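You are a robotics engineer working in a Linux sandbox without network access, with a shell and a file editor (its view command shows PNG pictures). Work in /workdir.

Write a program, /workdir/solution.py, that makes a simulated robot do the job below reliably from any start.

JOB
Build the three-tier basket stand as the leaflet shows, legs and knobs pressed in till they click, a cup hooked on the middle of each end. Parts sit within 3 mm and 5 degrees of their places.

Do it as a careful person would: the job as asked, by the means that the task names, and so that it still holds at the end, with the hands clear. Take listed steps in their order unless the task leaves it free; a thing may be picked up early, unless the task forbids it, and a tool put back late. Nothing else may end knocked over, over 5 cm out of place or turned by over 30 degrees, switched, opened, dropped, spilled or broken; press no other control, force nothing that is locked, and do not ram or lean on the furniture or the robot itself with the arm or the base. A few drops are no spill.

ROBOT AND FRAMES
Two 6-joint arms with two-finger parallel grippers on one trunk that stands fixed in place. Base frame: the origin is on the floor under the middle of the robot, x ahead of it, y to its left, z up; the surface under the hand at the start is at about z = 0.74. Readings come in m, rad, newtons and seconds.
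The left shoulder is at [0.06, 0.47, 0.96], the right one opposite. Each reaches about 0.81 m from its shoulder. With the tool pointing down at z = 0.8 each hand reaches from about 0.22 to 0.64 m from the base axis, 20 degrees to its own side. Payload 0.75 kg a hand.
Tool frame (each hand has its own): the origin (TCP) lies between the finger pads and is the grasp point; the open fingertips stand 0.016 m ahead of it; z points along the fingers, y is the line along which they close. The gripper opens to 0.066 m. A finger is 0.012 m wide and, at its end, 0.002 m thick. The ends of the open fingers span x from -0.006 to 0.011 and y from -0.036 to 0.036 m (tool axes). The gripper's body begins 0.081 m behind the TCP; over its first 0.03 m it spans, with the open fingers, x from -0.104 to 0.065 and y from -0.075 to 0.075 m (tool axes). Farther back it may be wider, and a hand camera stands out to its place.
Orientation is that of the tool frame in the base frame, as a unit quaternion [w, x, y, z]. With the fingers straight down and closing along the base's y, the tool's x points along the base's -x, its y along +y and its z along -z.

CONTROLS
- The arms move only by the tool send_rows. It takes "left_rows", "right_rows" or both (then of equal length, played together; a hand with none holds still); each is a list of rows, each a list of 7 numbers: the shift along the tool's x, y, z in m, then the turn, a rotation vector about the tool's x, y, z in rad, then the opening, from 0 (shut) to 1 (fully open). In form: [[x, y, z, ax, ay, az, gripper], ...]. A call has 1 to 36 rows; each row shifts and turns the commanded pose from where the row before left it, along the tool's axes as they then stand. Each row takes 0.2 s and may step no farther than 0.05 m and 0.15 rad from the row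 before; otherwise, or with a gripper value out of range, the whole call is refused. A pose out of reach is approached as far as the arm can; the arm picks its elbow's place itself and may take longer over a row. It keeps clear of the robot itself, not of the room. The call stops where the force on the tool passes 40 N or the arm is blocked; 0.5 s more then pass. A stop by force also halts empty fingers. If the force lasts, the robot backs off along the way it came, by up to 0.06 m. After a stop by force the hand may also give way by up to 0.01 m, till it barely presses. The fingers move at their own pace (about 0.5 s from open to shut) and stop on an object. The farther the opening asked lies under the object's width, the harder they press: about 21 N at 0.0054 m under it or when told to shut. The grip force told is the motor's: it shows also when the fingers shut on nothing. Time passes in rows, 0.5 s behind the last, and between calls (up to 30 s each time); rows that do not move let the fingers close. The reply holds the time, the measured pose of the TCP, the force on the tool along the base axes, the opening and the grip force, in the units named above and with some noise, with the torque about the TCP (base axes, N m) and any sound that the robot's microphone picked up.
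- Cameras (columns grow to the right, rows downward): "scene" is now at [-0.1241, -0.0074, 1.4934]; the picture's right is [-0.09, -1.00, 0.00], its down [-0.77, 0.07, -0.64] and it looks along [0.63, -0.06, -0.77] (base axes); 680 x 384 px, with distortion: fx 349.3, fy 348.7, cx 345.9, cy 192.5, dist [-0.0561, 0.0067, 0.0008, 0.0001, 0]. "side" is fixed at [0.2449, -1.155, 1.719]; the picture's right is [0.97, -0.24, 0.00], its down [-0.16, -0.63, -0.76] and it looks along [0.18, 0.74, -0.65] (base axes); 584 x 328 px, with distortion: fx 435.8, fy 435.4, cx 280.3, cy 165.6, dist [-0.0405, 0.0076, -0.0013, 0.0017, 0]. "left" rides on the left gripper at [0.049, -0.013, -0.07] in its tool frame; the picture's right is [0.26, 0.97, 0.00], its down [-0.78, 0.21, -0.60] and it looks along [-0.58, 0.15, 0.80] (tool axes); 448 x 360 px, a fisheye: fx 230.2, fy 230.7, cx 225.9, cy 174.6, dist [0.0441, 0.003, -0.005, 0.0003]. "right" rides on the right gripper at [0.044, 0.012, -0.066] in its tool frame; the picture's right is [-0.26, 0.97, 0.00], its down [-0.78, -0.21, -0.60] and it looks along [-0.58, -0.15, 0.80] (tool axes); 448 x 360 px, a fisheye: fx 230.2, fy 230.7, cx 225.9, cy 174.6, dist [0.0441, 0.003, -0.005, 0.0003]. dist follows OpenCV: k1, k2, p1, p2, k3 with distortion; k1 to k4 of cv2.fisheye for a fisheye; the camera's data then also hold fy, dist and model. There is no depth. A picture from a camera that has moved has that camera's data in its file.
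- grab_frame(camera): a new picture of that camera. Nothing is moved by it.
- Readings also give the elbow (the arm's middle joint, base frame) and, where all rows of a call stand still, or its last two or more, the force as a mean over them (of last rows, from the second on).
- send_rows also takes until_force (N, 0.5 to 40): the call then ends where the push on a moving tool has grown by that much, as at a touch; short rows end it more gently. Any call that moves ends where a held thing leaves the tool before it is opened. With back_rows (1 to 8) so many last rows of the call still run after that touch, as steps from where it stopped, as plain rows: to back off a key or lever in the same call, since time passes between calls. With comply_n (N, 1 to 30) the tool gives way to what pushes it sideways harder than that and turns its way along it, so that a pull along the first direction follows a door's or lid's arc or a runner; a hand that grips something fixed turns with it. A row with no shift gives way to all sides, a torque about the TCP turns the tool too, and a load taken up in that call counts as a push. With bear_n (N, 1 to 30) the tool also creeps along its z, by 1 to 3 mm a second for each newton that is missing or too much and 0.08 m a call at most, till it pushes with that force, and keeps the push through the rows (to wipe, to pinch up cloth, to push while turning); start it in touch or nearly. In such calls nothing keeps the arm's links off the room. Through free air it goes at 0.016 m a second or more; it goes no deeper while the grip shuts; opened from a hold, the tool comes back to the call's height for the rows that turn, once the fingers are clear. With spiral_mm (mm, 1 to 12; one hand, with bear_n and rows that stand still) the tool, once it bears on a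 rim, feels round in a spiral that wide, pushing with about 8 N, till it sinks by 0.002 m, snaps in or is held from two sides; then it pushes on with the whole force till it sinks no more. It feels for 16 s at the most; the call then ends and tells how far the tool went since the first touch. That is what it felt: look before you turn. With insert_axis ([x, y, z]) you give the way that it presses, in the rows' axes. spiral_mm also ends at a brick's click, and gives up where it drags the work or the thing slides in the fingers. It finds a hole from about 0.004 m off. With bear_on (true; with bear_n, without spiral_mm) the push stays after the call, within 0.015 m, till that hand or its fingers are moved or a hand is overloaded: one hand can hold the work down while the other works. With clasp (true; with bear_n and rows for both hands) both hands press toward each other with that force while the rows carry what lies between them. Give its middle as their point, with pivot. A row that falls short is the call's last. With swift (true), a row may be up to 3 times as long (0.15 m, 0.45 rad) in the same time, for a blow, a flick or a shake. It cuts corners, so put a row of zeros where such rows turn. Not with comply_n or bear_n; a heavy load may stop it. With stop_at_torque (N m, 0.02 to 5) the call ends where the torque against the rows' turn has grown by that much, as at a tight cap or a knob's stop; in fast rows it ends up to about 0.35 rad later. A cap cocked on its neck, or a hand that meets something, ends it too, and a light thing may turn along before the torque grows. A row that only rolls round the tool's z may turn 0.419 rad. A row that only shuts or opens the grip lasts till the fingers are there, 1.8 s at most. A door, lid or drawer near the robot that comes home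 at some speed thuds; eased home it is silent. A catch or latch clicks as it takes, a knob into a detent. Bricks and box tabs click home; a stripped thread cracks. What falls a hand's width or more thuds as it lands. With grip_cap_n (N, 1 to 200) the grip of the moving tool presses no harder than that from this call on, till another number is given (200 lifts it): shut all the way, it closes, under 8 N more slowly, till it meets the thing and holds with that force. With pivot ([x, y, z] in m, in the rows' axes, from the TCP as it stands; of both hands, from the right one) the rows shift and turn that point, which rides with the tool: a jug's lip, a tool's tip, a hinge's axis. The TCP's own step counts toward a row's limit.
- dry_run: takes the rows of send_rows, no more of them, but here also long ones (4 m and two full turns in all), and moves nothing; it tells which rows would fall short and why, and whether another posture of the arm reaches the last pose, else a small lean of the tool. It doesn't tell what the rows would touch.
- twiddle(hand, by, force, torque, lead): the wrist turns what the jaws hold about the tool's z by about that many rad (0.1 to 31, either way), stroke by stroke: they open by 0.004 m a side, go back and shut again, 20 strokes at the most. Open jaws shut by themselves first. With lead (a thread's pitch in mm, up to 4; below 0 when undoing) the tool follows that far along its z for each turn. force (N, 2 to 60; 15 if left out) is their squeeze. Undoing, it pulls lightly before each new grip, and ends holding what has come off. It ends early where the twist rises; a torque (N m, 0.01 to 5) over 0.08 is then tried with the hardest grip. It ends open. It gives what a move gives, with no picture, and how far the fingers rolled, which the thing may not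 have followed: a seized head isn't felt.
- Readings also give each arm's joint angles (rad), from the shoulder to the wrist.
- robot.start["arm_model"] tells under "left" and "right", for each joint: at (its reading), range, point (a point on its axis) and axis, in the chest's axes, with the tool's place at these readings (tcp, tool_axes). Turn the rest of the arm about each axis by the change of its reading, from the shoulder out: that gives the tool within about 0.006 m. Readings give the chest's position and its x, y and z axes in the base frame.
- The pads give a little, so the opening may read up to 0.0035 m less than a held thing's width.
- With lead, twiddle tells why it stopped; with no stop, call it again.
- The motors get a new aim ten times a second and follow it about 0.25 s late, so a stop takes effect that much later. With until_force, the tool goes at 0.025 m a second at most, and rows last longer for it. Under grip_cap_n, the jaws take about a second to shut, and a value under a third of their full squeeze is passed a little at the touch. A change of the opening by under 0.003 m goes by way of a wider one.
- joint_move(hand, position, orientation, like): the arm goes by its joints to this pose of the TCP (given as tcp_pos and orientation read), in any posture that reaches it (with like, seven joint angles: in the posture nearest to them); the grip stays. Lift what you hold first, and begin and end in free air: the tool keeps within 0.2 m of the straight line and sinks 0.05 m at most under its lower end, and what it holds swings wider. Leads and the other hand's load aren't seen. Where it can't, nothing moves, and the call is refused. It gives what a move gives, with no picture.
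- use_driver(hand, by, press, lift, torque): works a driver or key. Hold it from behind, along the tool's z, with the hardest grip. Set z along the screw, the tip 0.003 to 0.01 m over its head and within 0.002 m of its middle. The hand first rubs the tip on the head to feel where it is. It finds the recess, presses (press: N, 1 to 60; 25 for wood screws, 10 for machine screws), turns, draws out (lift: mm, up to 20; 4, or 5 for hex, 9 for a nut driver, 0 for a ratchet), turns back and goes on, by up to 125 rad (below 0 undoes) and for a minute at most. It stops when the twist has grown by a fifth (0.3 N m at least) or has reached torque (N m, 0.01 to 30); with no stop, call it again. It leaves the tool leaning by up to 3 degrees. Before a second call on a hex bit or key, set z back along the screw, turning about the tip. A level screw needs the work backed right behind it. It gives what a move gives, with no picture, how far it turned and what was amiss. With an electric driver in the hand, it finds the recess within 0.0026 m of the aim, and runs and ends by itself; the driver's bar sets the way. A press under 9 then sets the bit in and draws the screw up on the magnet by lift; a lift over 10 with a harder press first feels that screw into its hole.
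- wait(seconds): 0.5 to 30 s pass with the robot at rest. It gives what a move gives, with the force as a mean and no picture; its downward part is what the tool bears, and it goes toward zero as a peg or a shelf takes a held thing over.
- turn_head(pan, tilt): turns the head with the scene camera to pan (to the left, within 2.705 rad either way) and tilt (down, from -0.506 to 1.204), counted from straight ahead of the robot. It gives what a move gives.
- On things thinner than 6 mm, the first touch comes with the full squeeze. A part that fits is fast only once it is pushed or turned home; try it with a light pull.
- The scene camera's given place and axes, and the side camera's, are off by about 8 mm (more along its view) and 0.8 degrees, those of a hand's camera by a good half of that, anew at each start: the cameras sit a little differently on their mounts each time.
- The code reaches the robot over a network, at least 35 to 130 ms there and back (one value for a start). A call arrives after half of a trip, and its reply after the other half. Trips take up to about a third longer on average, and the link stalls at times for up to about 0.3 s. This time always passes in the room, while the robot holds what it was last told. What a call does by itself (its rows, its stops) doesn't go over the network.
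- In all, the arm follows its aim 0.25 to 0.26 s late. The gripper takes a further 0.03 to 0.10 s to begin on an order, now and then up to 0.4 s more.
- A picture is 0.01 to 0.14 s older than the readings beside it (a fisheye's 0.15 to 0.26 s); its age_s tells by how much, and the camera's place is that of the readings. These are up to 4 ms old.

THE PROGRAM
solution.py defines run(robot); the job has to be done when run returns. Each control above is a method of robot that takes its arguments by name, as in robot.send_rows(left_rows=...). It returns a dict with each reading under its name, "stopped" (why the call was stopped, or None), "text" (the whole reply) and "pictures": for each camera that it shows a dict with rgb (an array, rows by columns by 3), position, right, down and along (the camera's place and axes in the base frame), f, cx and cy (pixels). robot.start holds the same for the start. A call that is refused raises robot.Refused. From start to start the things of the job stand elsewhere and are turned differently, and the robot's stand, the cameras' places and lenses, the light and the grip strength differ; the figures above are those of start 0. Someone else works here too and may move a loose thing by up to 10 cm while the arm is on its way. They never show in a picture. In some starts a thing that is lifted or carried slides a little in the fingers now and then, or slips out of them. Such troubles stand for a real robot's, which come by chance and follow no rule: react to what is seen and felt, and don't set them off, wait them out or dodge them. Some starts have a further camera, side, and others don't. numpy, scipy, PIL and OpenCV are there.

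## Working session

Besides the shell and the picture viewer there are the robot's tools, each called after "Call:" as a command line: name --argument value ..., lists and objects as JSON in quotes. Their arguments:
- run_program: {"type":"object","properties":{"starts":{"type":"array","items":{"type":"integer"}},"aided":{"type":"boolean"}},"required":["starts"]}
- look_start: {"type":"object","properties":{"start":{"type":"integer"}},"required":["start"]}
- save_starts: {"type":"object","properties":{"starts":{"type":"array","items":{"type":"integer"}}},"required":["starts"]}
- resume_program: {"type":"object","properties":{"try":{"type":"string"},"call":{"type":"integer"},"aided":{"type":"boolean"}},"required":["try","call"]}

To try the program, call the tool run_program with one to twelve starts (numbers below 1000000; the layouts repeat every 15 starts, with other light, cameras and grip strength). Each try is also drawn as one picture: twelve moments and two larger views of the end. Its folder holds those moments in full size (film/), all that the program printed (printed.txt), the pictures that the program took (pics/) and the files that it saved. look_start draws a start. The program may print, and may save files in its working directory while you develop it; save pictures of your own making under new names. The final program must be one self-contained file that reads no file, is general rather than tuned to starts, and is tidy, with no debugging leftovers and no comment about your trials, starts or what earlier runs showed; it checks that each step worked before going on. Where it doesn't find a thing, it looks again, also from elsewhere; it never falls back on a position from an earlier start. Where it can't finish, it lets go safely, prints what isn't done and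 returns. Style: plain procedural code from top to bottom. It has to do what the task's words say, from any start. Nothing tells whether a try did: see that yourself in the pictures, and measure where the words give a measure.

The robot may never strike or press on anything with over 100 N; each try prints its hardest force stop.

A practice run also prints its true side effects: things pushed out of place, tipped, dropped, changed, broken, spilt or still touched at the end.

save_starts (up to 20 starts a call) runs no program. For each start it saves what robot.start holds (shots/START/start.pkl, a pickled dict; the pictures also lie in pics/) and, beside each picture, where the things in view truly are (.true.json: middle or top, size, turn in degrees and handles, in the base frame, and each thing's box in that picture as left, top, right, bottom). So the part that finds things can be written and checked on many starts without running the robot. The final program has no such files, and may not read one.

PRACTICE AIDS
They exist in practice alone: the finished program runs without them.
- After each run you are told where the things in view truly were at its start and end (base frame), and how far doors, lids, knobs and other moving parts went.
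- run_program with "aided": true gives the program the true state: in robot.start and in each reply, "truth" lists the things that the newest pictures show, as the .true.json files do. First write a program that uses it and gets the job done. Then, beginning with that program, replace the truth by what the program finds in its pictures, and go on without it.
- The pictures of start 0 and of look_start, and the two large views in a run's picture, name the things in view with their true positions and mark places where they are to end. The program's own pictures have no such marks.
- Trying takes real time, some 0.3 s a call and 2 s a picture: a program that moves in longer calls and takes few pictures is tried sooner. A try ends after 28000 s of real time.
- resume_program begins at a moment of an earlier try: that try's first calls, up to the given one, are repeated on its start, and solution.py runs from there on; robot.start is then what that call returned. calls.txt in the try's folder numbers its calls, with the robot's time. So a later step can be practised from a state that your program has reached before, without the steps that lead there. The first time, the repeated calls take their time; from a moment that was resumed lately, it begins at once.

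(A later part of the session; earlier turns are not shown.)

```bash
cd /workdir; cat src/e_plan.py src/f_small.py
```

```text
# ---------------------------------------------------------------- the parts and the room

LEG_LENGTH, PEG_LENGTH, TIER = 0.086, 0.012, 0.095
CUP_HALF, CUP_HEIGHT, HOOK_REACH = np.array([0.0175, 0.025]), 0.045, 0.0255
BOUNDS = {"leg": ([-0.01, -0.01, 0], [0.01, 0.01, LEG_LENGTH]), "knob": ([-0.01, -0.01, 0], [0.01, 0.01, 0.03]),
          "cup": ([-CUP_HALF[0], -CUP_HALF[1], 0], [HOOK_REACH, CUP_HALF[1], CUP_HEIGHT]),
          "basket": ([*-HALF, 0], [*HALF, RIM]), "holder": ([-0.012, -0.012, 0], [0.012, 0.012, 0.013])}

parts = []
baskets = {}
scenery = []

MAP_STEP = 0.003
MAP = np.stack(np.meshgrid(np.arange(0.16, 0.86, MAP_STEP), np.arange(-0.74, 0.74, MAP_STEP), indexing="ij"), -1)
bench = SimpleNamespace(top=TABLE_HEIGHT + MAT_THICKNESS, table=None, mat=np.ones(MAP.shape[:2], bool))


def map_cell(P):
    return tuple(np.clip(np.round((P[..., :2] - MAP[0, 0]) / MAP_STEP).astype(int), 0, np.subtract(MAP.shape[:2], 1)).T)


def ground(P):
    """The height of the mat or the table under places."""
    return bench.top - MAT_THICKNESS * ~bench.mat[map_cell(P)]


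def lattice(low, high, step):
    axes = [np.linspace(a, b, 1 + int(np.ceil((b - a) / step))) for a, b in zip(low, high)]
    return np.stack(np.meshgrid(*axes), -1).reshape(-1, 3)


def balls(centres, radius):
    return np.c_[centres, np.full(len(centres), radius)]


def open_box(half, height, step):
    P = lattice([*-half, 0.002], [*half, height - 0.002], step)
    return balls(P[(P[:, 2] < 0.003) | np.any(np.abs(P[:, :2]) > half - 1e-4, axis=1)], 0.002)


BALLS = {"leg": balls(lattice([0, 0, 0.008], [0, 0, 0.078], 0.008), 0.009),
         "knob": balls(lattice([0, 0, 0.008], [0, 0, 0.021], 0.008), 0.01),
         "cup": np.vstack([open_box(CUP_HALF - 0.002, CUP_HEIGHT, 0.01),
                           balls(lattice([0.023, -0.01, 0.03], [0.023, 0.01, 0.042], 0.007), 0.003)]),
         "basket": np.vstack([open_box(WALL, RIM, 0.011), balls(TUBES - 0.007 * EZ, 0.008)]),
         "holder": balls(lattice([-0.005, -0.005, 0.008], [0.005, 0.005, 0.008], 0.01), 0.0055)}


def new_part(kind, pose, colour=None):
    part = SimpleNamespace(kind=kind, pose=pose, colour=colour, name=(colour + " " if colour else "") + kind, fitted=False)
    parts.append(part)
    return part


def placed(shape, pose):
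    return np.c_[app(pose, shape[:, :3]), shape[:, 3]]


def obstacles(*without):
    """Balls that cover what stands in the room."""
    left_out = list(without) + [arm.held for arm in arms.values()]
    return np.vstack([np.zeros((0, 4))] + scenery + [placed(BALLS[p.kind], p.pose) for p in parts
                                if p.pose is not None and not any(p is x for x in left_out)])


def box(low, high):
    """The six planes of a box; a point's height over the highest is its distance."""
    return np.c_[np.vstack([np.eye(3), -np.eye(3)]), np.r_[np.negative(high), low]]


def box_corners(low, high):
    return np.array(list(itertools.product(*zip(low, high))), float)


def finger(opening, s):
    planes = np.array([[1, 0, 0.2, -0.0122], [-1, 0, 0.35, -0.0067], [0, s, 0.42, -0.0082 - opening / 2],
                       [0, -s, 0, opening / 2], [0, 0, 1, -0.015], [0, 0, -1, -0.081]])
    return planes / np.linalg.norm(planes[:, :3], axis=1, keepdims=True)


HAND_BOXES = [([-0.104, -0.075, -0.125], [0.065, 0.075, -0.081]), ([0.03, -0.025, -0.081], [0.06, 0.025, -0.06]),
              ([-0.045, -0.045, -0.24], [0.045, 0.045, -0.125])]
HAND_PLANES = [box(*b) for b in HAND_BOXES]
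HAND_CORNERS = np.vstack([box_corners(*b) for b in HAND_BOXES])
BODY_MARGIN = 0.004


def clearance(M, opening, room, load=None):
    """How far the hand at a true pose stays from the room; load is a held part and its pose in the tool."""
    P = app(inv(M), room[:, :3])
    near = (np.abs(P + [0, 0, 0.06]) < (0.21 if load is None or load[0].kind != "basket" else 0.33)).all(1)
    P, radius = np.c_[P[near], np.ones(near.sum())], room[near, 3]
    shapes = [finger(opening, 1), finger(opening, -1)] + [p + [0, 0, 0, -BODY_MARGIN] for p in HAND_PLANES]
    corners = [HAND_CORNERS, box_corners([-0.002, -opening / 2, 0.015], [0.01, opening / 2, 0.015])]
    if load is not None:
        shapes.append(box(*BOUNDS[load[0].kind]) @ inv(load[1]))
        corners.append(app(load[1], box_corners(*BOUNDS[load[0].kind])))
    corners = app(M, np.vstack(corners))
    return ((np.array(shapes) @ P.T).max(1) - radius).min(initial=(corners[:, 2] - ground(corners)).min())


def surroundings(arm):
    """Balls that cover the room and the other arm with its load."""
    partner = other(arm)
    M, points, _ = chain(partner, partner.q + misreading(partner, partner.q))
    load = [] if partner.held is None else [placed(BALLS[partner.held.kind], M @ partner.in_hand)]
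    return np.vstack([obstacles(), balls(np.linspace(points[2], points[3], 7), 0.05), balls(np.linspace(points[3], M[:3, 3], 6), 0.05),
                      balls(app(M, HAND_CORNERS[:8] * [0.7, 0.7, 1]), 0.04)] + load)


def load_of(arm):
    return None if arm.held is None else (arm.held, arm.in_hand)


# ---------------------------------------------------------------- planning

PAD, FINGERTIP = np.array([0.003, 0, 0]), np.array([0.004, 0, 0.0095])


def hold(point, azimuth, tilt, width, opening, cost, at=PAD):
    """A grasp: the tool's pose in the part's frame, the width held, and the opening with which to come and go."""
    R = pointing(azimuth, tilt)
    return SimpleNamespace(pose=frame(R, point - R @ at), at=at, width=width, opening=opening, cost=cost)


ACROSS, ALONG = (-np.pi / 2, np.pi / 2), (0, np.pi)
GRASPS = {
    "leg": [hold(0.052 * EZ, 0, t, 0.016, 0.034, abs(t - 0.5)) for t in np.arange(0.2, 1.11, 0.1)]
    + [hold(0.052 * EZ, 0, t, 0.016, 0.034, 1.5, FINGERTIP) for t in np.arange(0.8, 1.41, 0.1)],
    "knob": [hold(0.0197 * EZ, 0, t, 0.02, 0.038, 0.5 * abs(t - 0.4), FINGERTIP) for t in np.arange(0, 1.41, 0.1)],
    "basket": [hold([x, s * WALL[1], 0.027], a, t, 0.0027, 0.026, 6 * abs(x) + 0.3 * t)
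               for x in (-0.05, -0.025, 0, 0.025, 0.05) for s in (-1, 1) for a in ALONG for t in (0, 0.2, 0.4, 0.6)]
    + [hold([s * WALL[0], y, 0.027], a, t, 0.0027, 0.026, 0.3 + 6 * abs(y) + 0.3 * t)
       for y in (-0.02, 0, 0.02) for s in (-1, 1) for a in ACROSS for t in (0, 0.2, 0.4, 0.6)],
    "cup": [hold([0, 0, 0.033], a, t, 0.05, 0.066, 0.3 * t) for a in ALONG for t in (0, 0.2, 0.4, 0.6, 0.8)]
    + [hold([0.004, 0, 0.036], a, t, 0.043, 0.06, 0.3 + 0.3 * t, FINGERTIP) for a in ACROSS for t in (0, 0.2, 0.4, 0.6, 0.8)],
}
SPINS = {"leg": 36, "knob": 36, "basket": 2, "cup": 1}


def strain(arm, M):
    """How awkward a true pose is for an arm; infinite if it is out of reach."""
    q = ik(arm, M)
    room = np.minimum(q - LOWEST, HIGHEST - q)
    if room.min() < 0:
        return np.inf
    return 0.25 * q[3] ** 2 + 0.03 * q[5] ** 2 + np.exp(-room / 0.12).sum()


def backed(M, distance):
    return moved(M, -distance * M[:3, 2])


def best_stance(arm, part, grasp, pose, room):
    """The cost and the part's pose, of all that look alike, at which a grasp is easiest."""
    count = SPINS[part.kind]
    alike = [pose @ frame(rot_z(2 * np.pi * k / count)) for k in range(count)]
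    best = (np.inf, None)
    for cost, k in sorted((strain(arm, P @ grasp.pose), k) for k, P in enumerate(alike)):
        if cost >= best[0]:
            break
        M = alike[k] @ grasp.pose
        ways = [M, backed(M, 0.025), backed(M, 0.05), moved(M, 0.025 * EZ)]
        free = min(clearance(W, grasp.opening, room) for W in ways)
        if free > 0.001:
            cost = max(strain(arm, W) for W in ways) + 3 * np.exp(-free / 0.003)
            best = min(best, (cost, alike[k]), key=lambda b: b[0])
    return best


def stances(part, pose, room, among=None):
    """The cost and the stance of each hand and grasp with which a part can be held at a pose."""
    keys = itertools.product(arms, range(len(GRASPS[part.kind]))) if among is None else among
    found = {key: best_stance(arms[key[0]], part, GRASPS[part.kind][key[1]], pose, room) for key in keys}
    return {key: stance for key, stance in found.items() if stance[1] is not None}


def cheapest(part, takings, settings):
    """The best hand and grasp that serve both to take a part and to set it, or None."""
    plans = [SimpleNamespace(arm=arms[key[0]], grasp=GRASPS[part.kind][key[1]], source=takings[key][1],
                             cost=GRASPS[part.kind][key[1]].cost + takings[key][0] + settings[key][0])
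             for key in takings if key in settings]
    return min(plans, key=lambda plan: plan.cost, default=None)


def free_way(arm, path, room, margins):
    for a, b in zip(path, path[1:]):
        for q in np.linspace(a, b, 2 + int(np.abs(b - a).max() / 0.035))[1:]:
            M = true_pose(arm, q)
            wanted = min(least + 0.25 * np.linalg.norm(M[:3, 3] - place) for place, least in margins)
            if clearance(M, arm.opening, room, load_of(arm)) < min(wanted, 0.022):
                return False
    return True


def plan_way(arm, goal):
    """Joint angles that lead through free air to the goal's, or None."""
    room, margins, detours = surroundings(arm), [], []
    for q in (arm.q, goal):
        M = true_pose(arm, q)
        margins.append((M[:3, 3], clearance(M, arm.opening, room, load_of(arm)) - 0.004))
        inward = unit((arm.shoulder - M[:3, 3]) * [1, 1, 0])
        steps = [up * EZ + back * inward for up in (0, 0.04, 0.09, 0.15, 0.23, 0.3) for back in (0, 0.05, 0.12, 0.2)]
        stops = [joints_for(arm, moved(M, step)) for step in steps[1:]]
        detours.append([q] + [s for s in stops if s is not None])
    if margins[1][1] < -0.004:
        return None
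    outs = [q for q in detours[0] if free_way(arm, [arm.q, q], room, margins)]
    ins = [q for q in detours[1] if free_way(arm, [q, goal], room, margins)]
    paths = [[arm.q, a, b, goal] for a in outs for b in ins]
    for path in sorted(paths, key=lambda p: np.linalg.norm(np.diff(p, axis=0) * [1, 1, 1, 0.3, 0.5, 0.2], axis=1).sum()):
        if free_way(arm, path[1:3], room, margins):
            return [b for a, b in zip(path, path[1:]) if np.any(a != b)]
    return None


def reach(arm, M):
    """Moves the tool round whatever is in the way to a true pose. False if there is no way."""
    goal = joints_for(arm, M)
    path = None if goal is None else plan_way(arm, goal)
    if path is not None:
        follow(arm, path or [goal])
    return path is not None


def travel(arm, M):
    if not reach(arm, M):
        raise Setback("the %s hand finds no free way" % arm.name)


def park(arm):
    rest = frame(pointing(arm.side * 0.3, 0), [0.33, -arm.side * 0.45, 1.05])
    if apart(true_pose(arm), rest) > 0.03:
        travel(arm, rest)


def seat(basket, corner):
    """The pose of a leg or knob in a basket's tube."""
    return basket.pose @ frame(p=TUBES[corner] - PEG_LENGTH * EZ)


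def hanger(basket, end):
    """The pose of a cup that hangs on the middle of a basket's end."""
    return basket.pose @ frame(rot_z(np.pi * (end > 0)), [end * (HALF[0] + CUP_HALF[0] + 0.0005), 0, RIM - 0.0428])
# ---------------------------------------------------------------- seeing small parts

def lathe(*profile):
    a = np.arange(24) * np.pi / 12
    return np.vstack([np.c_[r * np.cos(a), r * np.sin(a), np.full(24, z)] for r, z in profile])


def rounded_box(half, radius, *heights):
    return np.array([[x * (half[0] - radius + radius * np.cos(a)), y * (half[1] - radius + radius * np.sin(a)), z]
                     for x in (-1, 1) for y in (-1, 1) for a in np.linspace(0, np.pi / 2, 4) for z in heights])


def solid(*clouds, hollow=None):
    """A shape made of convex pieces: their planes, and points on its edges with direction, length and both faces' normals."""
    planes, samples = [], []
    for cloud in clouds + (() if hollow is None else (hollow,)):
        hull = ConvexHull(cloud)
        if cloud is not hollow:
            planes.append(np.unique(hull.equations.round(6), axis=0))
        for f, g in ((f, g) for f, near in enumerate(hull.neighbors) for g in near if f < g):
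            a, b = cloud[np.intersect1d(hull.simplices[f], hull.simplices[g])]
            normals = hull.equations[[f, g], :3]
            if cloud is hollow:
                if min(a[2], b[2]) < cloud[:, 2].max() - 1e-6:
                    continue
                normals = [EZ, -EZ] if normals[0] @ normals[1] < 0.9999 else [EZ, EZ]
            if normals[0] @ normals[1] < 0.9999:
                count = int(np.ceil(np.linalg.norm(b - a) / 0.003))
                samples += [[a + (b - a) * (k + 0.5) / count, (b - a) / count, *normals] for k in range(count)]
    return SimpleNamespace(planes=planes, samples=np.array(samples))


SHAPES = {
    "leg": solid(lathe((0.003, 0), (0.0055, 0.0025), (0.0055, 0.012)), lathe((0.01, 0.012), (0.01, 0.014)),
                 lathe((0.008, 0.014), (0.008, 0.072)), lathe((0.0055, 0.072), (0.0055, 0.0835), (0.003, 0.086))),
    "knob": solid(lathe((0.0033, 0), (0.0056, 0.0025), (0.0056, 0.012)),
                  lathe((0.0097, 0.012), (0.0098, 0.024), (0.0076, 0.0285), (0.0045, 0.03))),
    "holder": solid(lathe((0.012, 0), (0.012, 0.013)), hollow=lathe((0.006, 0), (0.006, 0.013))),
    "cup": solid(rounded_box(CUP_HALF, 0.005, 0, 0.0428), box_corners([0.0155, -0.014, 0.0428], [HOOK_REACH, 0.014, CUP_HEIGHT]),
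                 box_corners([0.0235, -0.014, 0.03], [HOOK_REACH, 0.014, 0.0428]), hollow=rounded_box(CUP_HALF - 0.002, 0.003, 0, 0.0428)),
    "basket": solid(box_corners(*BOUNDS["basket"])),
}


def behind(planes, origin, P, slack=0.0003):
    """Whether a convex piece lies between the origin and each point."""
    start = (planes[:, :3] @ origin + planes[:, 3] + slack)[:, None]
    rise = planes[:, :3] @ (P - origin).T
    t = -start / np.where(np.abs(rise) < 1e-12, 1e-12, rise)
    return np.where(rise < 0, t, 0).max(0, initial=0) < np.where(rise >= 0, t, 1).min(0, initial=1)


def in_sight(picture, P, things):
    """Whether points are in a picture, and hidden neither by the fingers nor by the things."""
    E = eye(picture)
    seen = in_picture(picture, app(inv(E), P))
    screens = [(thing.pose, SHAPES[thing.kind].planes) for thing in things if thing.pose is not None]
    if "hand" in picture:
        screens.append((E @ inv(arms[picture["hand"]].mount), [finger(picture["opening"], s) for s in (-1, 1)]))
    for M, pieces in screens:
        for planes in pieces:
            seen[seen] = ~behind(planes, app(inv(M), E[:3, 3]), app(inv(M), P[seen]))
    return seen


def outline(picture, kind, pose, things):
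    """The visible points of a part's edges in its own frame, their steps along the edge, and which lie on its contour."""
    P, D, N1, N2 = np.moveaxis(SHAPES[kind].samples, 1, 0)
    camera = app(inv(pose), eye(picture)[:3, 3])
    a, b = ((camera - P) * N1).sum(1) > 0, ((camera - P) * N2).sum(1) > 0
    seen = (a != b) | (a & b & ((N1 * N2).sum(1) < 0.5))
    for planes in SHAPES[kind].planes:
        seen[seen] = ~behind(planes, camera, P[seen] + 0.0004 * unit(N1 + N2)[seen], slack=0)
    between = [t for t in things if t.pose is not None and np.linalg.norm(t.pose[:3, 3] - pose[:3, 3]) < 0.25]
    seen[seen] = in_sight(picture, app(pose, P[seen]), between)
    return P[seen], D[seen], (a != b)[seen]


def edge_fields(picture):
    """Adds to a picture its colour gradient's tensor, and the same as a direction with a strength up to one."""
    if "tensor" not in picture:
        image = cv2.GaussianBlur(np.log(picture["rgb"] + np.float32(25)), (0, 0), 0.8)
        tint = image - image.mean(2, keepdims=True)
        gx, gy = (cv2.Sobel(image + tint, cv2.CV_32F, *d, scale=0.125) for d in ((1, 0), (0, 1)))
        xx, yy, xy = (gx * gx).sum(2), (gy * gy).sum(2), (gx * gy).sum(2)
        picture["tensor"] = np.dstack([xx - yy, 2 * xy])
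        picture["grain"] = picture["tensor"] / (xx + yy + 0.03 ** 2)[..., None]
    return picture


def doubled(n):
    return np.stack([n[..., 0] ** 2 - n[..., 1] ** 2, 2 * n[..., 0] * n[..., 1]], -1)


def agreement(pictures, kind, poses, things):
    """How well the pictures' edges follow a part's at each of several poses near the first: about 0 for nothing, 1 at best."""
    total, length = np.zeros(len(poses)), 0.02
    for picture in pictures:
        P, D, contour = outline(picture, kind, poses[0], things)
        if len(P):
            M = inv(eye(picture)) @ np.array(poses)
            n = edge_normals(picture, M[0], P, D)[1]
            weights = np.linalg.norm(np.cross(D, unit(inv(M[0])[:3, 3] - P)), axis=1) * np.where(contour, 1, 0.5)
            uv = project(picture, P @ M[:, :3, :3].transpose(0, 2, 1) + M[:, None, :3, 3])
            total += (pixels(edge_fields(picture)["grain"], uv) * doubled(n)).sum(2) @ weights
            length += weights.sum()
    return total / length


def nearest_edges(picture, uv, n, reach):
    """How far along n an edge lies from each pixel, and how clear it is."""
    s = np.arange(-reach - 0.5, reach + 0.6, 0.5)
    A = (pixels(edge_fields(picture)["tensor"], uv[:, None] + s[:, None] * n[:, None]) * doubled(n)[:, None]).sum(2)
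    A = np.sqrt(np.maximum(A, 0))
    clear = A[:, 1:-1] / (A[:, 1:-1] + 0.03) * ((A[:, 1:-1] > A[:, :-2]) & (A[:, 1:-1] >= A[:, 2:]))
    m, i = np.arange(len(uv)), (clear / (1 + 0.5 * (s[1:-1] / reach) ** 2)).argmax(1) + 1
    return s[i] + 0.5 * parabola_top(A[m, i - 1], A[m, i], A[m, i + 1]), clear[m, i - 1]


def refine(pictures, kind, pose, things, loose, axes=None, reaches=(3, 2, 2)):
    """Draws a part's pose to the pictures' edges; loose tells how freely it may shift and turn along the axes."""
    axes = frame(p=app(pose, np.mean(BOUNDS[kind], 0))) if axes is None else axes
    x, base = np.zeros(6), inv(axes) @ pose
    for reach in reaches:
        matches = []
        for picture in pictures:
            P, D, contour = outline(picture, kind, axes @ shift(x) @ base, things)
            if len(P):
                M = inv(eye(picture)) @ axes
                uv, n = edge_normals(picture, M @ shift(x) @ base, P, D)
                off, clear = nearest_edges(picture, uv, n, reach)
                scale = clear * np.sqrt(np.linalg.norm(D, axis=1) / 0.003) * np.where(contour, 1, 0.7) / (0.35 * reach)
                matches.append((picture, M, app(base, P), uv + n * off[:, None], n * scale[:, None]))
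        if matches:
            x = fit(lambda x: np.concatenate([((project(picture, app(M @ shift(x), P)) - edge) * n).sum(1)
                                              for picture, M, P, edge, n in matches]), x, loose, rounds=2, soft=1.2)[0]
    return axes @ shift(x) @ base
```

```bash
cd /workdir; cat src/g_look.py
```

```text
# ---------------------------------------------------------------- looking

def view_pose(arm, point, azimuth, tilt, distance, roll=0.0):
    """The tool's pose at which its camera sees a point just clear of the fingers."""
    R = pointing(azimuth, tilt, roll)
    return frame(R, point - R @ (arm.mount[:3, 3] + distance * np.array([-0.24, 0, 0.97])))


def views(arm, point, distances=(0.19, 0.24, 0.3), tilts=(0.15, 0.35, 0.55, 0.75)):
    """Free poses from which to look at a point, the easiest first."""
    room, found = surroundings(arm), []
    for turn, tilt, distance in itertools.product((0, -0.5, 0.5, -1, 1), tilts, distances):
        M = view_pose(arm, point, heading(point - arm.shoulder) + turn, tilt, distance)
        cost = strain(arm, M) + 6 * distance + 0.5 * tilt + 0.2 * abs(turn)
        if cost < np.inf and clearance(M, arm.opening, room, load_of(arm)) > 0.025:
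            found.append((cost, M))
    return [M for _, M in sorted(found, key=lambda f: f[0])]


LEAFLET_LEAN = 0.47


def map_at(height):
    return np.dstack([MAP, np.full(MAP.shape[:2], height)])


def disc(width):
    size = int(width / MAP_STEP) | 1
    return cv2.getStructuringElement(cv2.MORPH_ELLIPSE, (size, size))


def spot_basket(picture, colour, height):
    """The rough pose of a basket on the table, from its colour; or None."""
    P = app(inv(eye(picture)), map_at(height + RIM / 2))
    share = paint(picture, colour) / (picture["rgb"].max(2) + np.float32(10))
    mask = (pixels(share, project(picture, P)) > 0.28) & in_picture(picture, P, 0)
    mask = cv2.morphologyEx(cv2.morphologyEx(mask.astype(np.uint8), cv2.MORPH_CLOSE, disc(0.014)), cv2.MORPH_OPEN, disc(0.03))
    count, labels, stats, _ = cv2.connectedComponentsWithStats(mask)
    for k in 1 + np.argsort(-stats[1:, cv2.CC_STAT_AREA]):
        centre, size, angle = cv2.minAreaRect(MAP[labels == k].astype(np.float32))
        if 0.17 < max(size) < 0.27 and 0.11 < min(size) < 0.21:
            return frame(rot_z(np.radians(angle + 90 * (size[1] > size[0]))), [*centre, height])
    return None


def overhead(pictures, height, things):
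    """Each picture laid on a level plane, and where it sees that plane."""
    P = map_at(height).reshape(-1, 3)
    for picture in pictures:
        seen = np.linalg.norm(P - eye(picture)[:3, 3], axis=1) < 0.45
        seen[seen] = in_sight(picture, P[seen], things)
        rgb = pixels(picture["rgb"], project(picture, app(inv(eye(picture)), P)))
        yield rgb.reshape(MAP.shape[:2] + (3,)).astype(np.float32), seen.reshape(MAP.shape[:2])


def warmth(rgb):
    return (rgb[..., 0] - rgb[..., 2]) / (rgb.max(2) + 10)


def filled(points):
    """The part of the map within the convex hull of some points."""
    planes = ConvexHull(points).equations
    return (MAP @ planes[:, :2].T + planes[:, 2]).max(2) < 0


def opened(mask, width):
    return cv2.morphologyEx(mask.astype(np.uint8), cv2.MORPH_OPEN, disc(width))


def chart_table(pictures):
    """Finds the table, the mat on it, and the leaflet that leans behind the mat."""
    pink = baskets["pink"].pose
    bench.top = pink[2, 3]
    layers = [np.ma.array(warmth(rgb), mask=~seen) for rgb, seen in overhead(pictures, bench.top - 0.004, baskets.values())]
    tone = np.ma.median(np.ma.stack(layers), 0)
    bench.table = filled(MAP[opened((tone > 0.34).filled(False), 0.04) > 0])
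    plain = (abs(tone) < 0.22).filled(False) & bench.table
    covered = np.any([filled(app(b.pose, box_corners(*BOUNDS["basket"]) * 1.08)[:, :2]) for b in baskets.values()], 0)
    labels = cv2.connectedComponents(opened(plain | covered, 0.05))[1]
    mat = (labels == labels[map_cell(pink[:3, 3])]) & plain
    bench.mat = filled(cv2.boxPoints(cv2.minAreaRect(MAP[mat].astype(np.float32))))
    sheet = MAP[opened(plain & ~bench.mat, 0.018) > 0]
    sheet = sheet[(sheet[:, 0] > pink[0, 3] + 0.1) & (abs(sheet[:, 1] - pink[1, 3]) < 0.35)]
    if len(sheet) > 300:
        lines = [(a, d) for a in np.arange(-0.5, 0.5, 0.02) for d in np.percentile(sheet @ rot_z(a)[:2, 0], 1) + np.arange(-3, 8) * 0.003]

        def merit(line):
            depth = sheet @ rot_z(line[0])[:2, 0] - line[1]
            return (abs(depth - 0.005) < 0.005).sum() - (abs(depth + 0.005) < 0.005).sum()

        angle, distance = max(lines, key=merit)
        depth, along = (sheet @ rot_z(angle)[:2, :2] - [distance, 0]).T
        left, right = np.percentile(along[abs(depth - 0.012) < 0.012], [0.5, 99.5])
        P = lattice([0.012, left, 0], [0.17, right, 0.265], 0.012)
        under = P[:, 0] - 0.012 - P[:, 2] * np.tan(LEAFLET_LEAN)
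        P = P[(under > -0.006) & ((under < 0.008) | (np.minimum(P[:, 1] - left, right - P[:, 1]) < 0.001))]
        scenery.append(balls(app(frame(rot_z(angle)) @ frame(p=[distance, 0, bench.top - MAT_THICKNESS]), P), 0.012))


def whiteness(rgb):
    usual = cv2.medianBlur(np.maximum(rgb.min(2), 0.68 * rgb.max(2)).astype(np.uint8), 21)
    return (rgb.min(2) / (usual + 8.0) - 1.05) / 0.35


def blueness(rgb):
    return ((rgb[..., 2] - rgb[..., :2].max(2)) / (rgb.max(2) + 10) - 0.12) / 0.1


def brownness(rgb):
    return cv2.morphologyEx(warmth(rgb), cv2.MORPH_TOPHAT, disc(0.04)) / 0.3


def likely_spots(pictures, look, height, size, things):
    """Places on the table at which most pictures show that look at that height, the likeliest first."""
    total, count = 0, 0.7
    for rgb, seen in overhead(pictures, bench.top + height, things):
        total, count = total + np.clip(look(rgb), 0, 1) * seen, count + seen
    share = (total / count).astype(np.float32) ** 2
    votes = cv2.GaussianBlur(share, (0, 0), size / 4 / MAP_STEP) - cv2.GaussianBlur(share, (0, 0), size / MAP_STEP)
    peaks = (votes == cv2.dilate(votes, disc(size + 0.01))) & (votes > 0.015) & bench.table
    return MAP[peaks][np.argsort(-votes[peaks])]


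def nearest_views(pictures, point, things, count=6):
    def distance(picture):
        return np.linalg.norm(eye(picture)[:3, 3] - point)

    around = point + box_corners([-0.008] * 3, [0.008] * 3)
    return [p for p in sorted(pictures, key=distance) if distance(p) < 0.48 and in_sight(p, around, things).sum() > 4][:count]


def middle(kind, pose):
    return app(pose, np.mean(BOUNDS[kind], 0))


def resting(kind, R, xy, height):
    """The pose of a part that is turned by R and rests on a level surface, its middle over xy."""
    lowest = (SHAPES[kind].samples[:, 0] @ R[2]).min()
    return frame(R, [*(xy - (R @ np.mean(BOUNDS[kind], 0))[:2]), height - lowest])


HALF_TURNS = {"cup": frame(rot_z(np.pi)), "leg": frame(rot_y(np.pi), LEG_LENGTH * EZ), "knob": frame(rot_y(np.pi), 0.04 * EZ)}


def seek(pictures, kind, pose, things, reach=0.007):
    """The agreement and the pose of a part that stands upright about there."""
    poses = [pose] + [moved(pose, step) for step in lattice([-reach, -reach, 0], [reach, reach, 0], 0.0015)]
    pose = refine(pictures, kind, poses[agreement(pictures, kind, poses, things).argmax()], things, [0.003] * 3 + [1e-5] * 3)
    return agreement(pictures, kind, [pose], things)[0], pose


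def seek_turned(pictures, kind, poses, things):
    """The agreement and the pose of a part, from the rough poses that it may have."""
    tried = [refine(pictures[:3], kind, pose, things, [0.012, 0.012, 0.005, 0.1, 0.1, 0.3], reaches=(9, 6, 4)) for pose in poses]
    best = sorted(tried, key=lambda pose: -agreement(pictures[:3], kind, [pose], things)[0])[:2]
    best += [pose @ HALF_TURNS[kind] for pose in best]
    best = [refine(pictures, kind, pose, things, [0.006] * 3 + [0.1] * 3, reaches=(5, 3, 3, 2)) for pose in best]
    return max(((agreement(pictures, kind, [pose], things)[0], pose) for pose in best), key=lambda found: found[0])


def find_basket(colour, height):
    """Looks round with the head for a basket that stands at that height."""
    for arm in arms.values():
        park(arm)
    for pan in (0, 0.45, -0.45):
        note(robot.turn_head(pan=pan, tilt=0.88))
        note(robot.wait(seconds=0.5))
        pose = spot_basket(grab("scene"), colour, height)
        if pose is not None:
            return pose
    raise GiveUp("the %s basket isn't to be seen" % colour)


def tour(arm, centre):
    """Poses from which a hand's camera sees its half of the table."""
    poses = []
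    for x, y, tilt in ((-0.14, 0.44, -0.2), (0.08, 0.44, 0.25), (0.08, 0.22, 0.3), (-0.14, 0.22, -0.1), (-0.15, 0.02, 0.1)):
        point = centre + [x, -arm.side * y, 0]
        choices = [view_pose(arm, point, heading(point - arm.shoulder), tilt + more, 0.3) for more in (0, 0.15, 0.3, 0.45)]
        poses += [M for M in choices if strain(arm, M) < 0.6][:1]
    return poses


def varied_views(arm, point, count, chance):
    """Poses that see a point from all kinds of sides."""
    poses = []
    for _ in range(3000):
        M = view_pose(arm, point, heading(point - arm.shoulder) + chance.uniform(-0.9, 0.9), chance.uniform(-0.2, 0.8),
                      chance.uniform(0.19, 0.3), chance.uniform(-1, 1) * (1.3 if len(poses) % 2 else 0.3))
        lowest = min(M[2, 3] - 0.015, app(M, HAND_CORNERS)[:, 2].min())
        if strain(arm, M) < 1.2 and lowest > TABLE_HEIGHT + 0.14 and app(M, HAND_CORNERS)[:, 0].max() < baskets["pink"].pose[0, 3] + 0.12:
            poses.append(M)
        if len(poses) == count:
            break
    return poses


def trusted(sighting):
    """Whether enough of a basket was matched to rule out a slip along its grid."""
    return sighting is not None and sighting.count[0] >= 30 and (sighting.count[1] > 0 or sighting.count[2] >= 4)


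def measure_arms():
    """Both hands look over the table; their pictures give the arms' errors and the baskets' places."""
    pictures, chance = [], np.random.default_rng(0)
    centre = baskets["pink"].pose[:3, 3]
    for arm in arms.values():
        own = min((baskets["yellow"], baskets["green"]), key=lambda b: np.linalg.norm(b.pose[:3, 3] - arm.shoulder))
        taken = []
        for M in varied_views(arm, own.pose[:3, 3], 2, chance) + tour(arm, centre) + varied_views(arm, centre, 7, chance):
            if reach(arm, M):
                taken.append(snap(arm))
        park(arm)
        if not taken or not find_mount(arm, taken):
            raise GiveUp("the %s camera doesn't show its fingers" % arm.name)
        pictures += taken
    for _ in range(2):
        sightings = [see_basket(p, b.colour, b.pose) for p in pictures for b in baskets.values()
                     if np.linalg.norm(eye(p)[:3, 3] - b.pose[:3, 3]) < 0.42]
        sightings = [s for s in sightings if trusted(s)]
        if any(sum(s.picture["hand"] == name for s in sightings) < 4 for name in arms):
            raise GiveUp("the hands' cameras don't see the baskets")
        calibrate(sightings)
    return pictures


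# ---------------------------------------------------------------- finding the parts

LYING = rot_y(np.pi / 2)
SURE = 0.42


def known(*without):
    left_out = list(without) + [arm.held for arm in arms.values()]
    return [p for p in parts if p.pose is not None and not any(p is x for x in left_out)]


def occupied(kind, pose):
    """Whether a part at that pose would lie in another."""
    own, room = placed(BALLS[kind], pose), np.vstack([placed(BALLS[p.kind], p.pose) for p in known() if p.kind != "holder"])
    depth = own[:, None, 3] + room[:, 3] - np.linalg.norm(own[:, None, :3] - room[:, :3], axis=2)
    return depth.max() > (0.003 if kind == "cup" else 0.007)


def standing_at(pictures, kind, xy):
    things = known()
    heights = {float(h) for h in ground(xy + lattice([-0.03, -0.03, 0], [0.03, 0.03, 0], 0.03)[:, :2])}
    pictures = nearest_views(pictures, middle(kind, resting(kind, np.eye(3), xy, ground(xy))), things)
    if kind == "cup":
        return [seek_turned(pictures, kind, [resting(kind, rot_z(a), xy, ground(xy)) for a in np.arange(10) * np.pi / 5], things)]
    return [seek(pictures, kind, resting(kind, np.eye(3), xy, h), things) for h in heights]


SEARCHES = [("leg", standing_at, whiteness, 0.083, 0.012, 24), ("cup", standing_at, blueness, 0.02, 0.045, 4),
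            ("knob", standing_at, whiteness, 0.024, 0.018, 14)]


def find_parts(pictures):
    """Seeks the parts whose places aren't known. True if none is missing."""
    for kind, test, look, height, size, count in SEARCHES:
        missing = [p for p in parts if p.kind == kind and p.pose is None]
        if missing:
            spots = likely_spots(pictures, look, height, size, [p for p in known() if p.kind in ("basket", "cup")])
            found = [f for xy in spots[:count] for f in test(pictures, kind, xy)]
            for score, pose in sorted(found, key=lambda f: -f[0]):
                if missing and score > SURE and not occupied(kind, pose):
                    missing.pop().pose = pose
    return all(p.pose is not None for p in parts)


def find_holders(pictures):
    for xy in likely_spots(pictures, brownness, 0.01, 0.024, baskets.values())[:20]:
        legs = [p.pose for p in known() if p.kind == "leg" and np.linalg.norm(p.pose[:2, 3] - xy) < 0.012]
        score, pose = (1, legs[0]) if legs else max(standing_at(pictures, "holder", xy), key=lambda f: f[0])
        if score > SURE and all(apart(p.pose, pose) > 0.02 for p in parts if p.kind == "holder"):
            new_part("holder", frame(p=[*pose[:2, 3], bench.top]))


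def look_at(arm, point, count, **choice):
    """Pictures of a point from up to so many different places."""
    poses = []
    for M in views(arm, point, **choice):
        if len(poses) < count and all(apart(M, earlier) > 0.07 for earlier in poses) and reach(arm, M):
            poses.append(M)
            yield snap(arm)


def search(near, pictures=()):
    """Looks for the missing parts, first about a place and then all over the table."""
    pictures = list(pictures)
    centre = baskets["pink"].pose[:3, 3]
    arm = min(arms.values(), key=lambda a: np.linalg.norm(a.shoulder - near))
    rounds = [[(arm, np.r_[near[:2], bench.top], 3)]]
    rounds += [[(a, centre + [x, -a.side * y, 0], 1) for x in (-0.17, 0.0, 0.15) for y in (0.5, 0.33, 0.16)] + [(a, centre - 0.15 * EX, 2)]
               for a in (arm, other(arm))]
    for looks in rounds:
        for arm, point, count in looks:
            park(other(arm))
            if arm.held is None:
                set_grip(arm, FULL_OPENING)
            pictures += look_at(arm, point, count, distances=(0.24, 0.3, 0.36))
        if find_parts(pictures):
            return
    raise GiveUp("a %s isn't to be found" % next(p.name for p in parts if p.pose is None))


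def survey():
    for colour in ("pink", "yellow", "green"):
        baskets[colour] = new_part("basket", find_basket(colour, bench.top), colour)
    baskets["pink"].fitted = True
    pictures = measure_arms()
    chart_table(pictures)
    for kind in ["leg"] * 8 + ["knob"] * 4 + ["cup"] * 2:
        new_part(kind, None)
    complete = find_parts(pictures)
    find_holders(pictures)
    if not complete:
        search(baskets["pink"].pose[:3, 3] - 0.15 * EX, pictures)


def levelled(sighting):
    """The level pose that best fits a sighting of a basket."""
    seen = eye(sighting.picture) @ sighting.pose
    noise = 2 * sighting.cov + np.diag([0.0003] * 3 + [0.003] * 3) ** 2
    scale = np.linalg.cholesky(np.linalg.inv(noise)).T
    x = fit(lambda x: scale @ gap(inv(seen) @ level(seen) @ shift(x)), np.zeros(6), [0.01] * 3 + [1e-6] * 2 + [0.1], rounds=2, soft=100)[0]
    return level(seen) @ shift(x)


def sight(arm, basket, guess, point=None):
    """A sighting of a basket by a hand's camera, or None."""
    for picture in look_at(arm, middle("basket", guess) if point is None else point, 3):
        sighting = see_basket(picture, basket.colour, guess)
        if trusted(sighting):
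            return sighting
    return None


def locate_basket(arm, basket, point=None):
    """Measures where a basket stands; the whole stand goes along with a basket of it."""
    for _ in range(2):
        sighting = sight(arm, basket, basket.pose, point)
        pose = find_basket(basket.colour, basket.pose[2, 3]) if sighting is None else levelled(sighting)
        if pose[:3, 0] @ basket.pose[:3, 0] < 0:
            pose = pose @ frame(rot_z(np.pi))
        change = pose @ inv(basket.pose)
        for part in [p for p in parts if p.fitted] if basket.fitted else [basket]:
            part.pose = change @ part.pose
        if sighting is not None:
            return sighting
        point = None
    raise Setback("the %s can't be made out" % basket.name)
```

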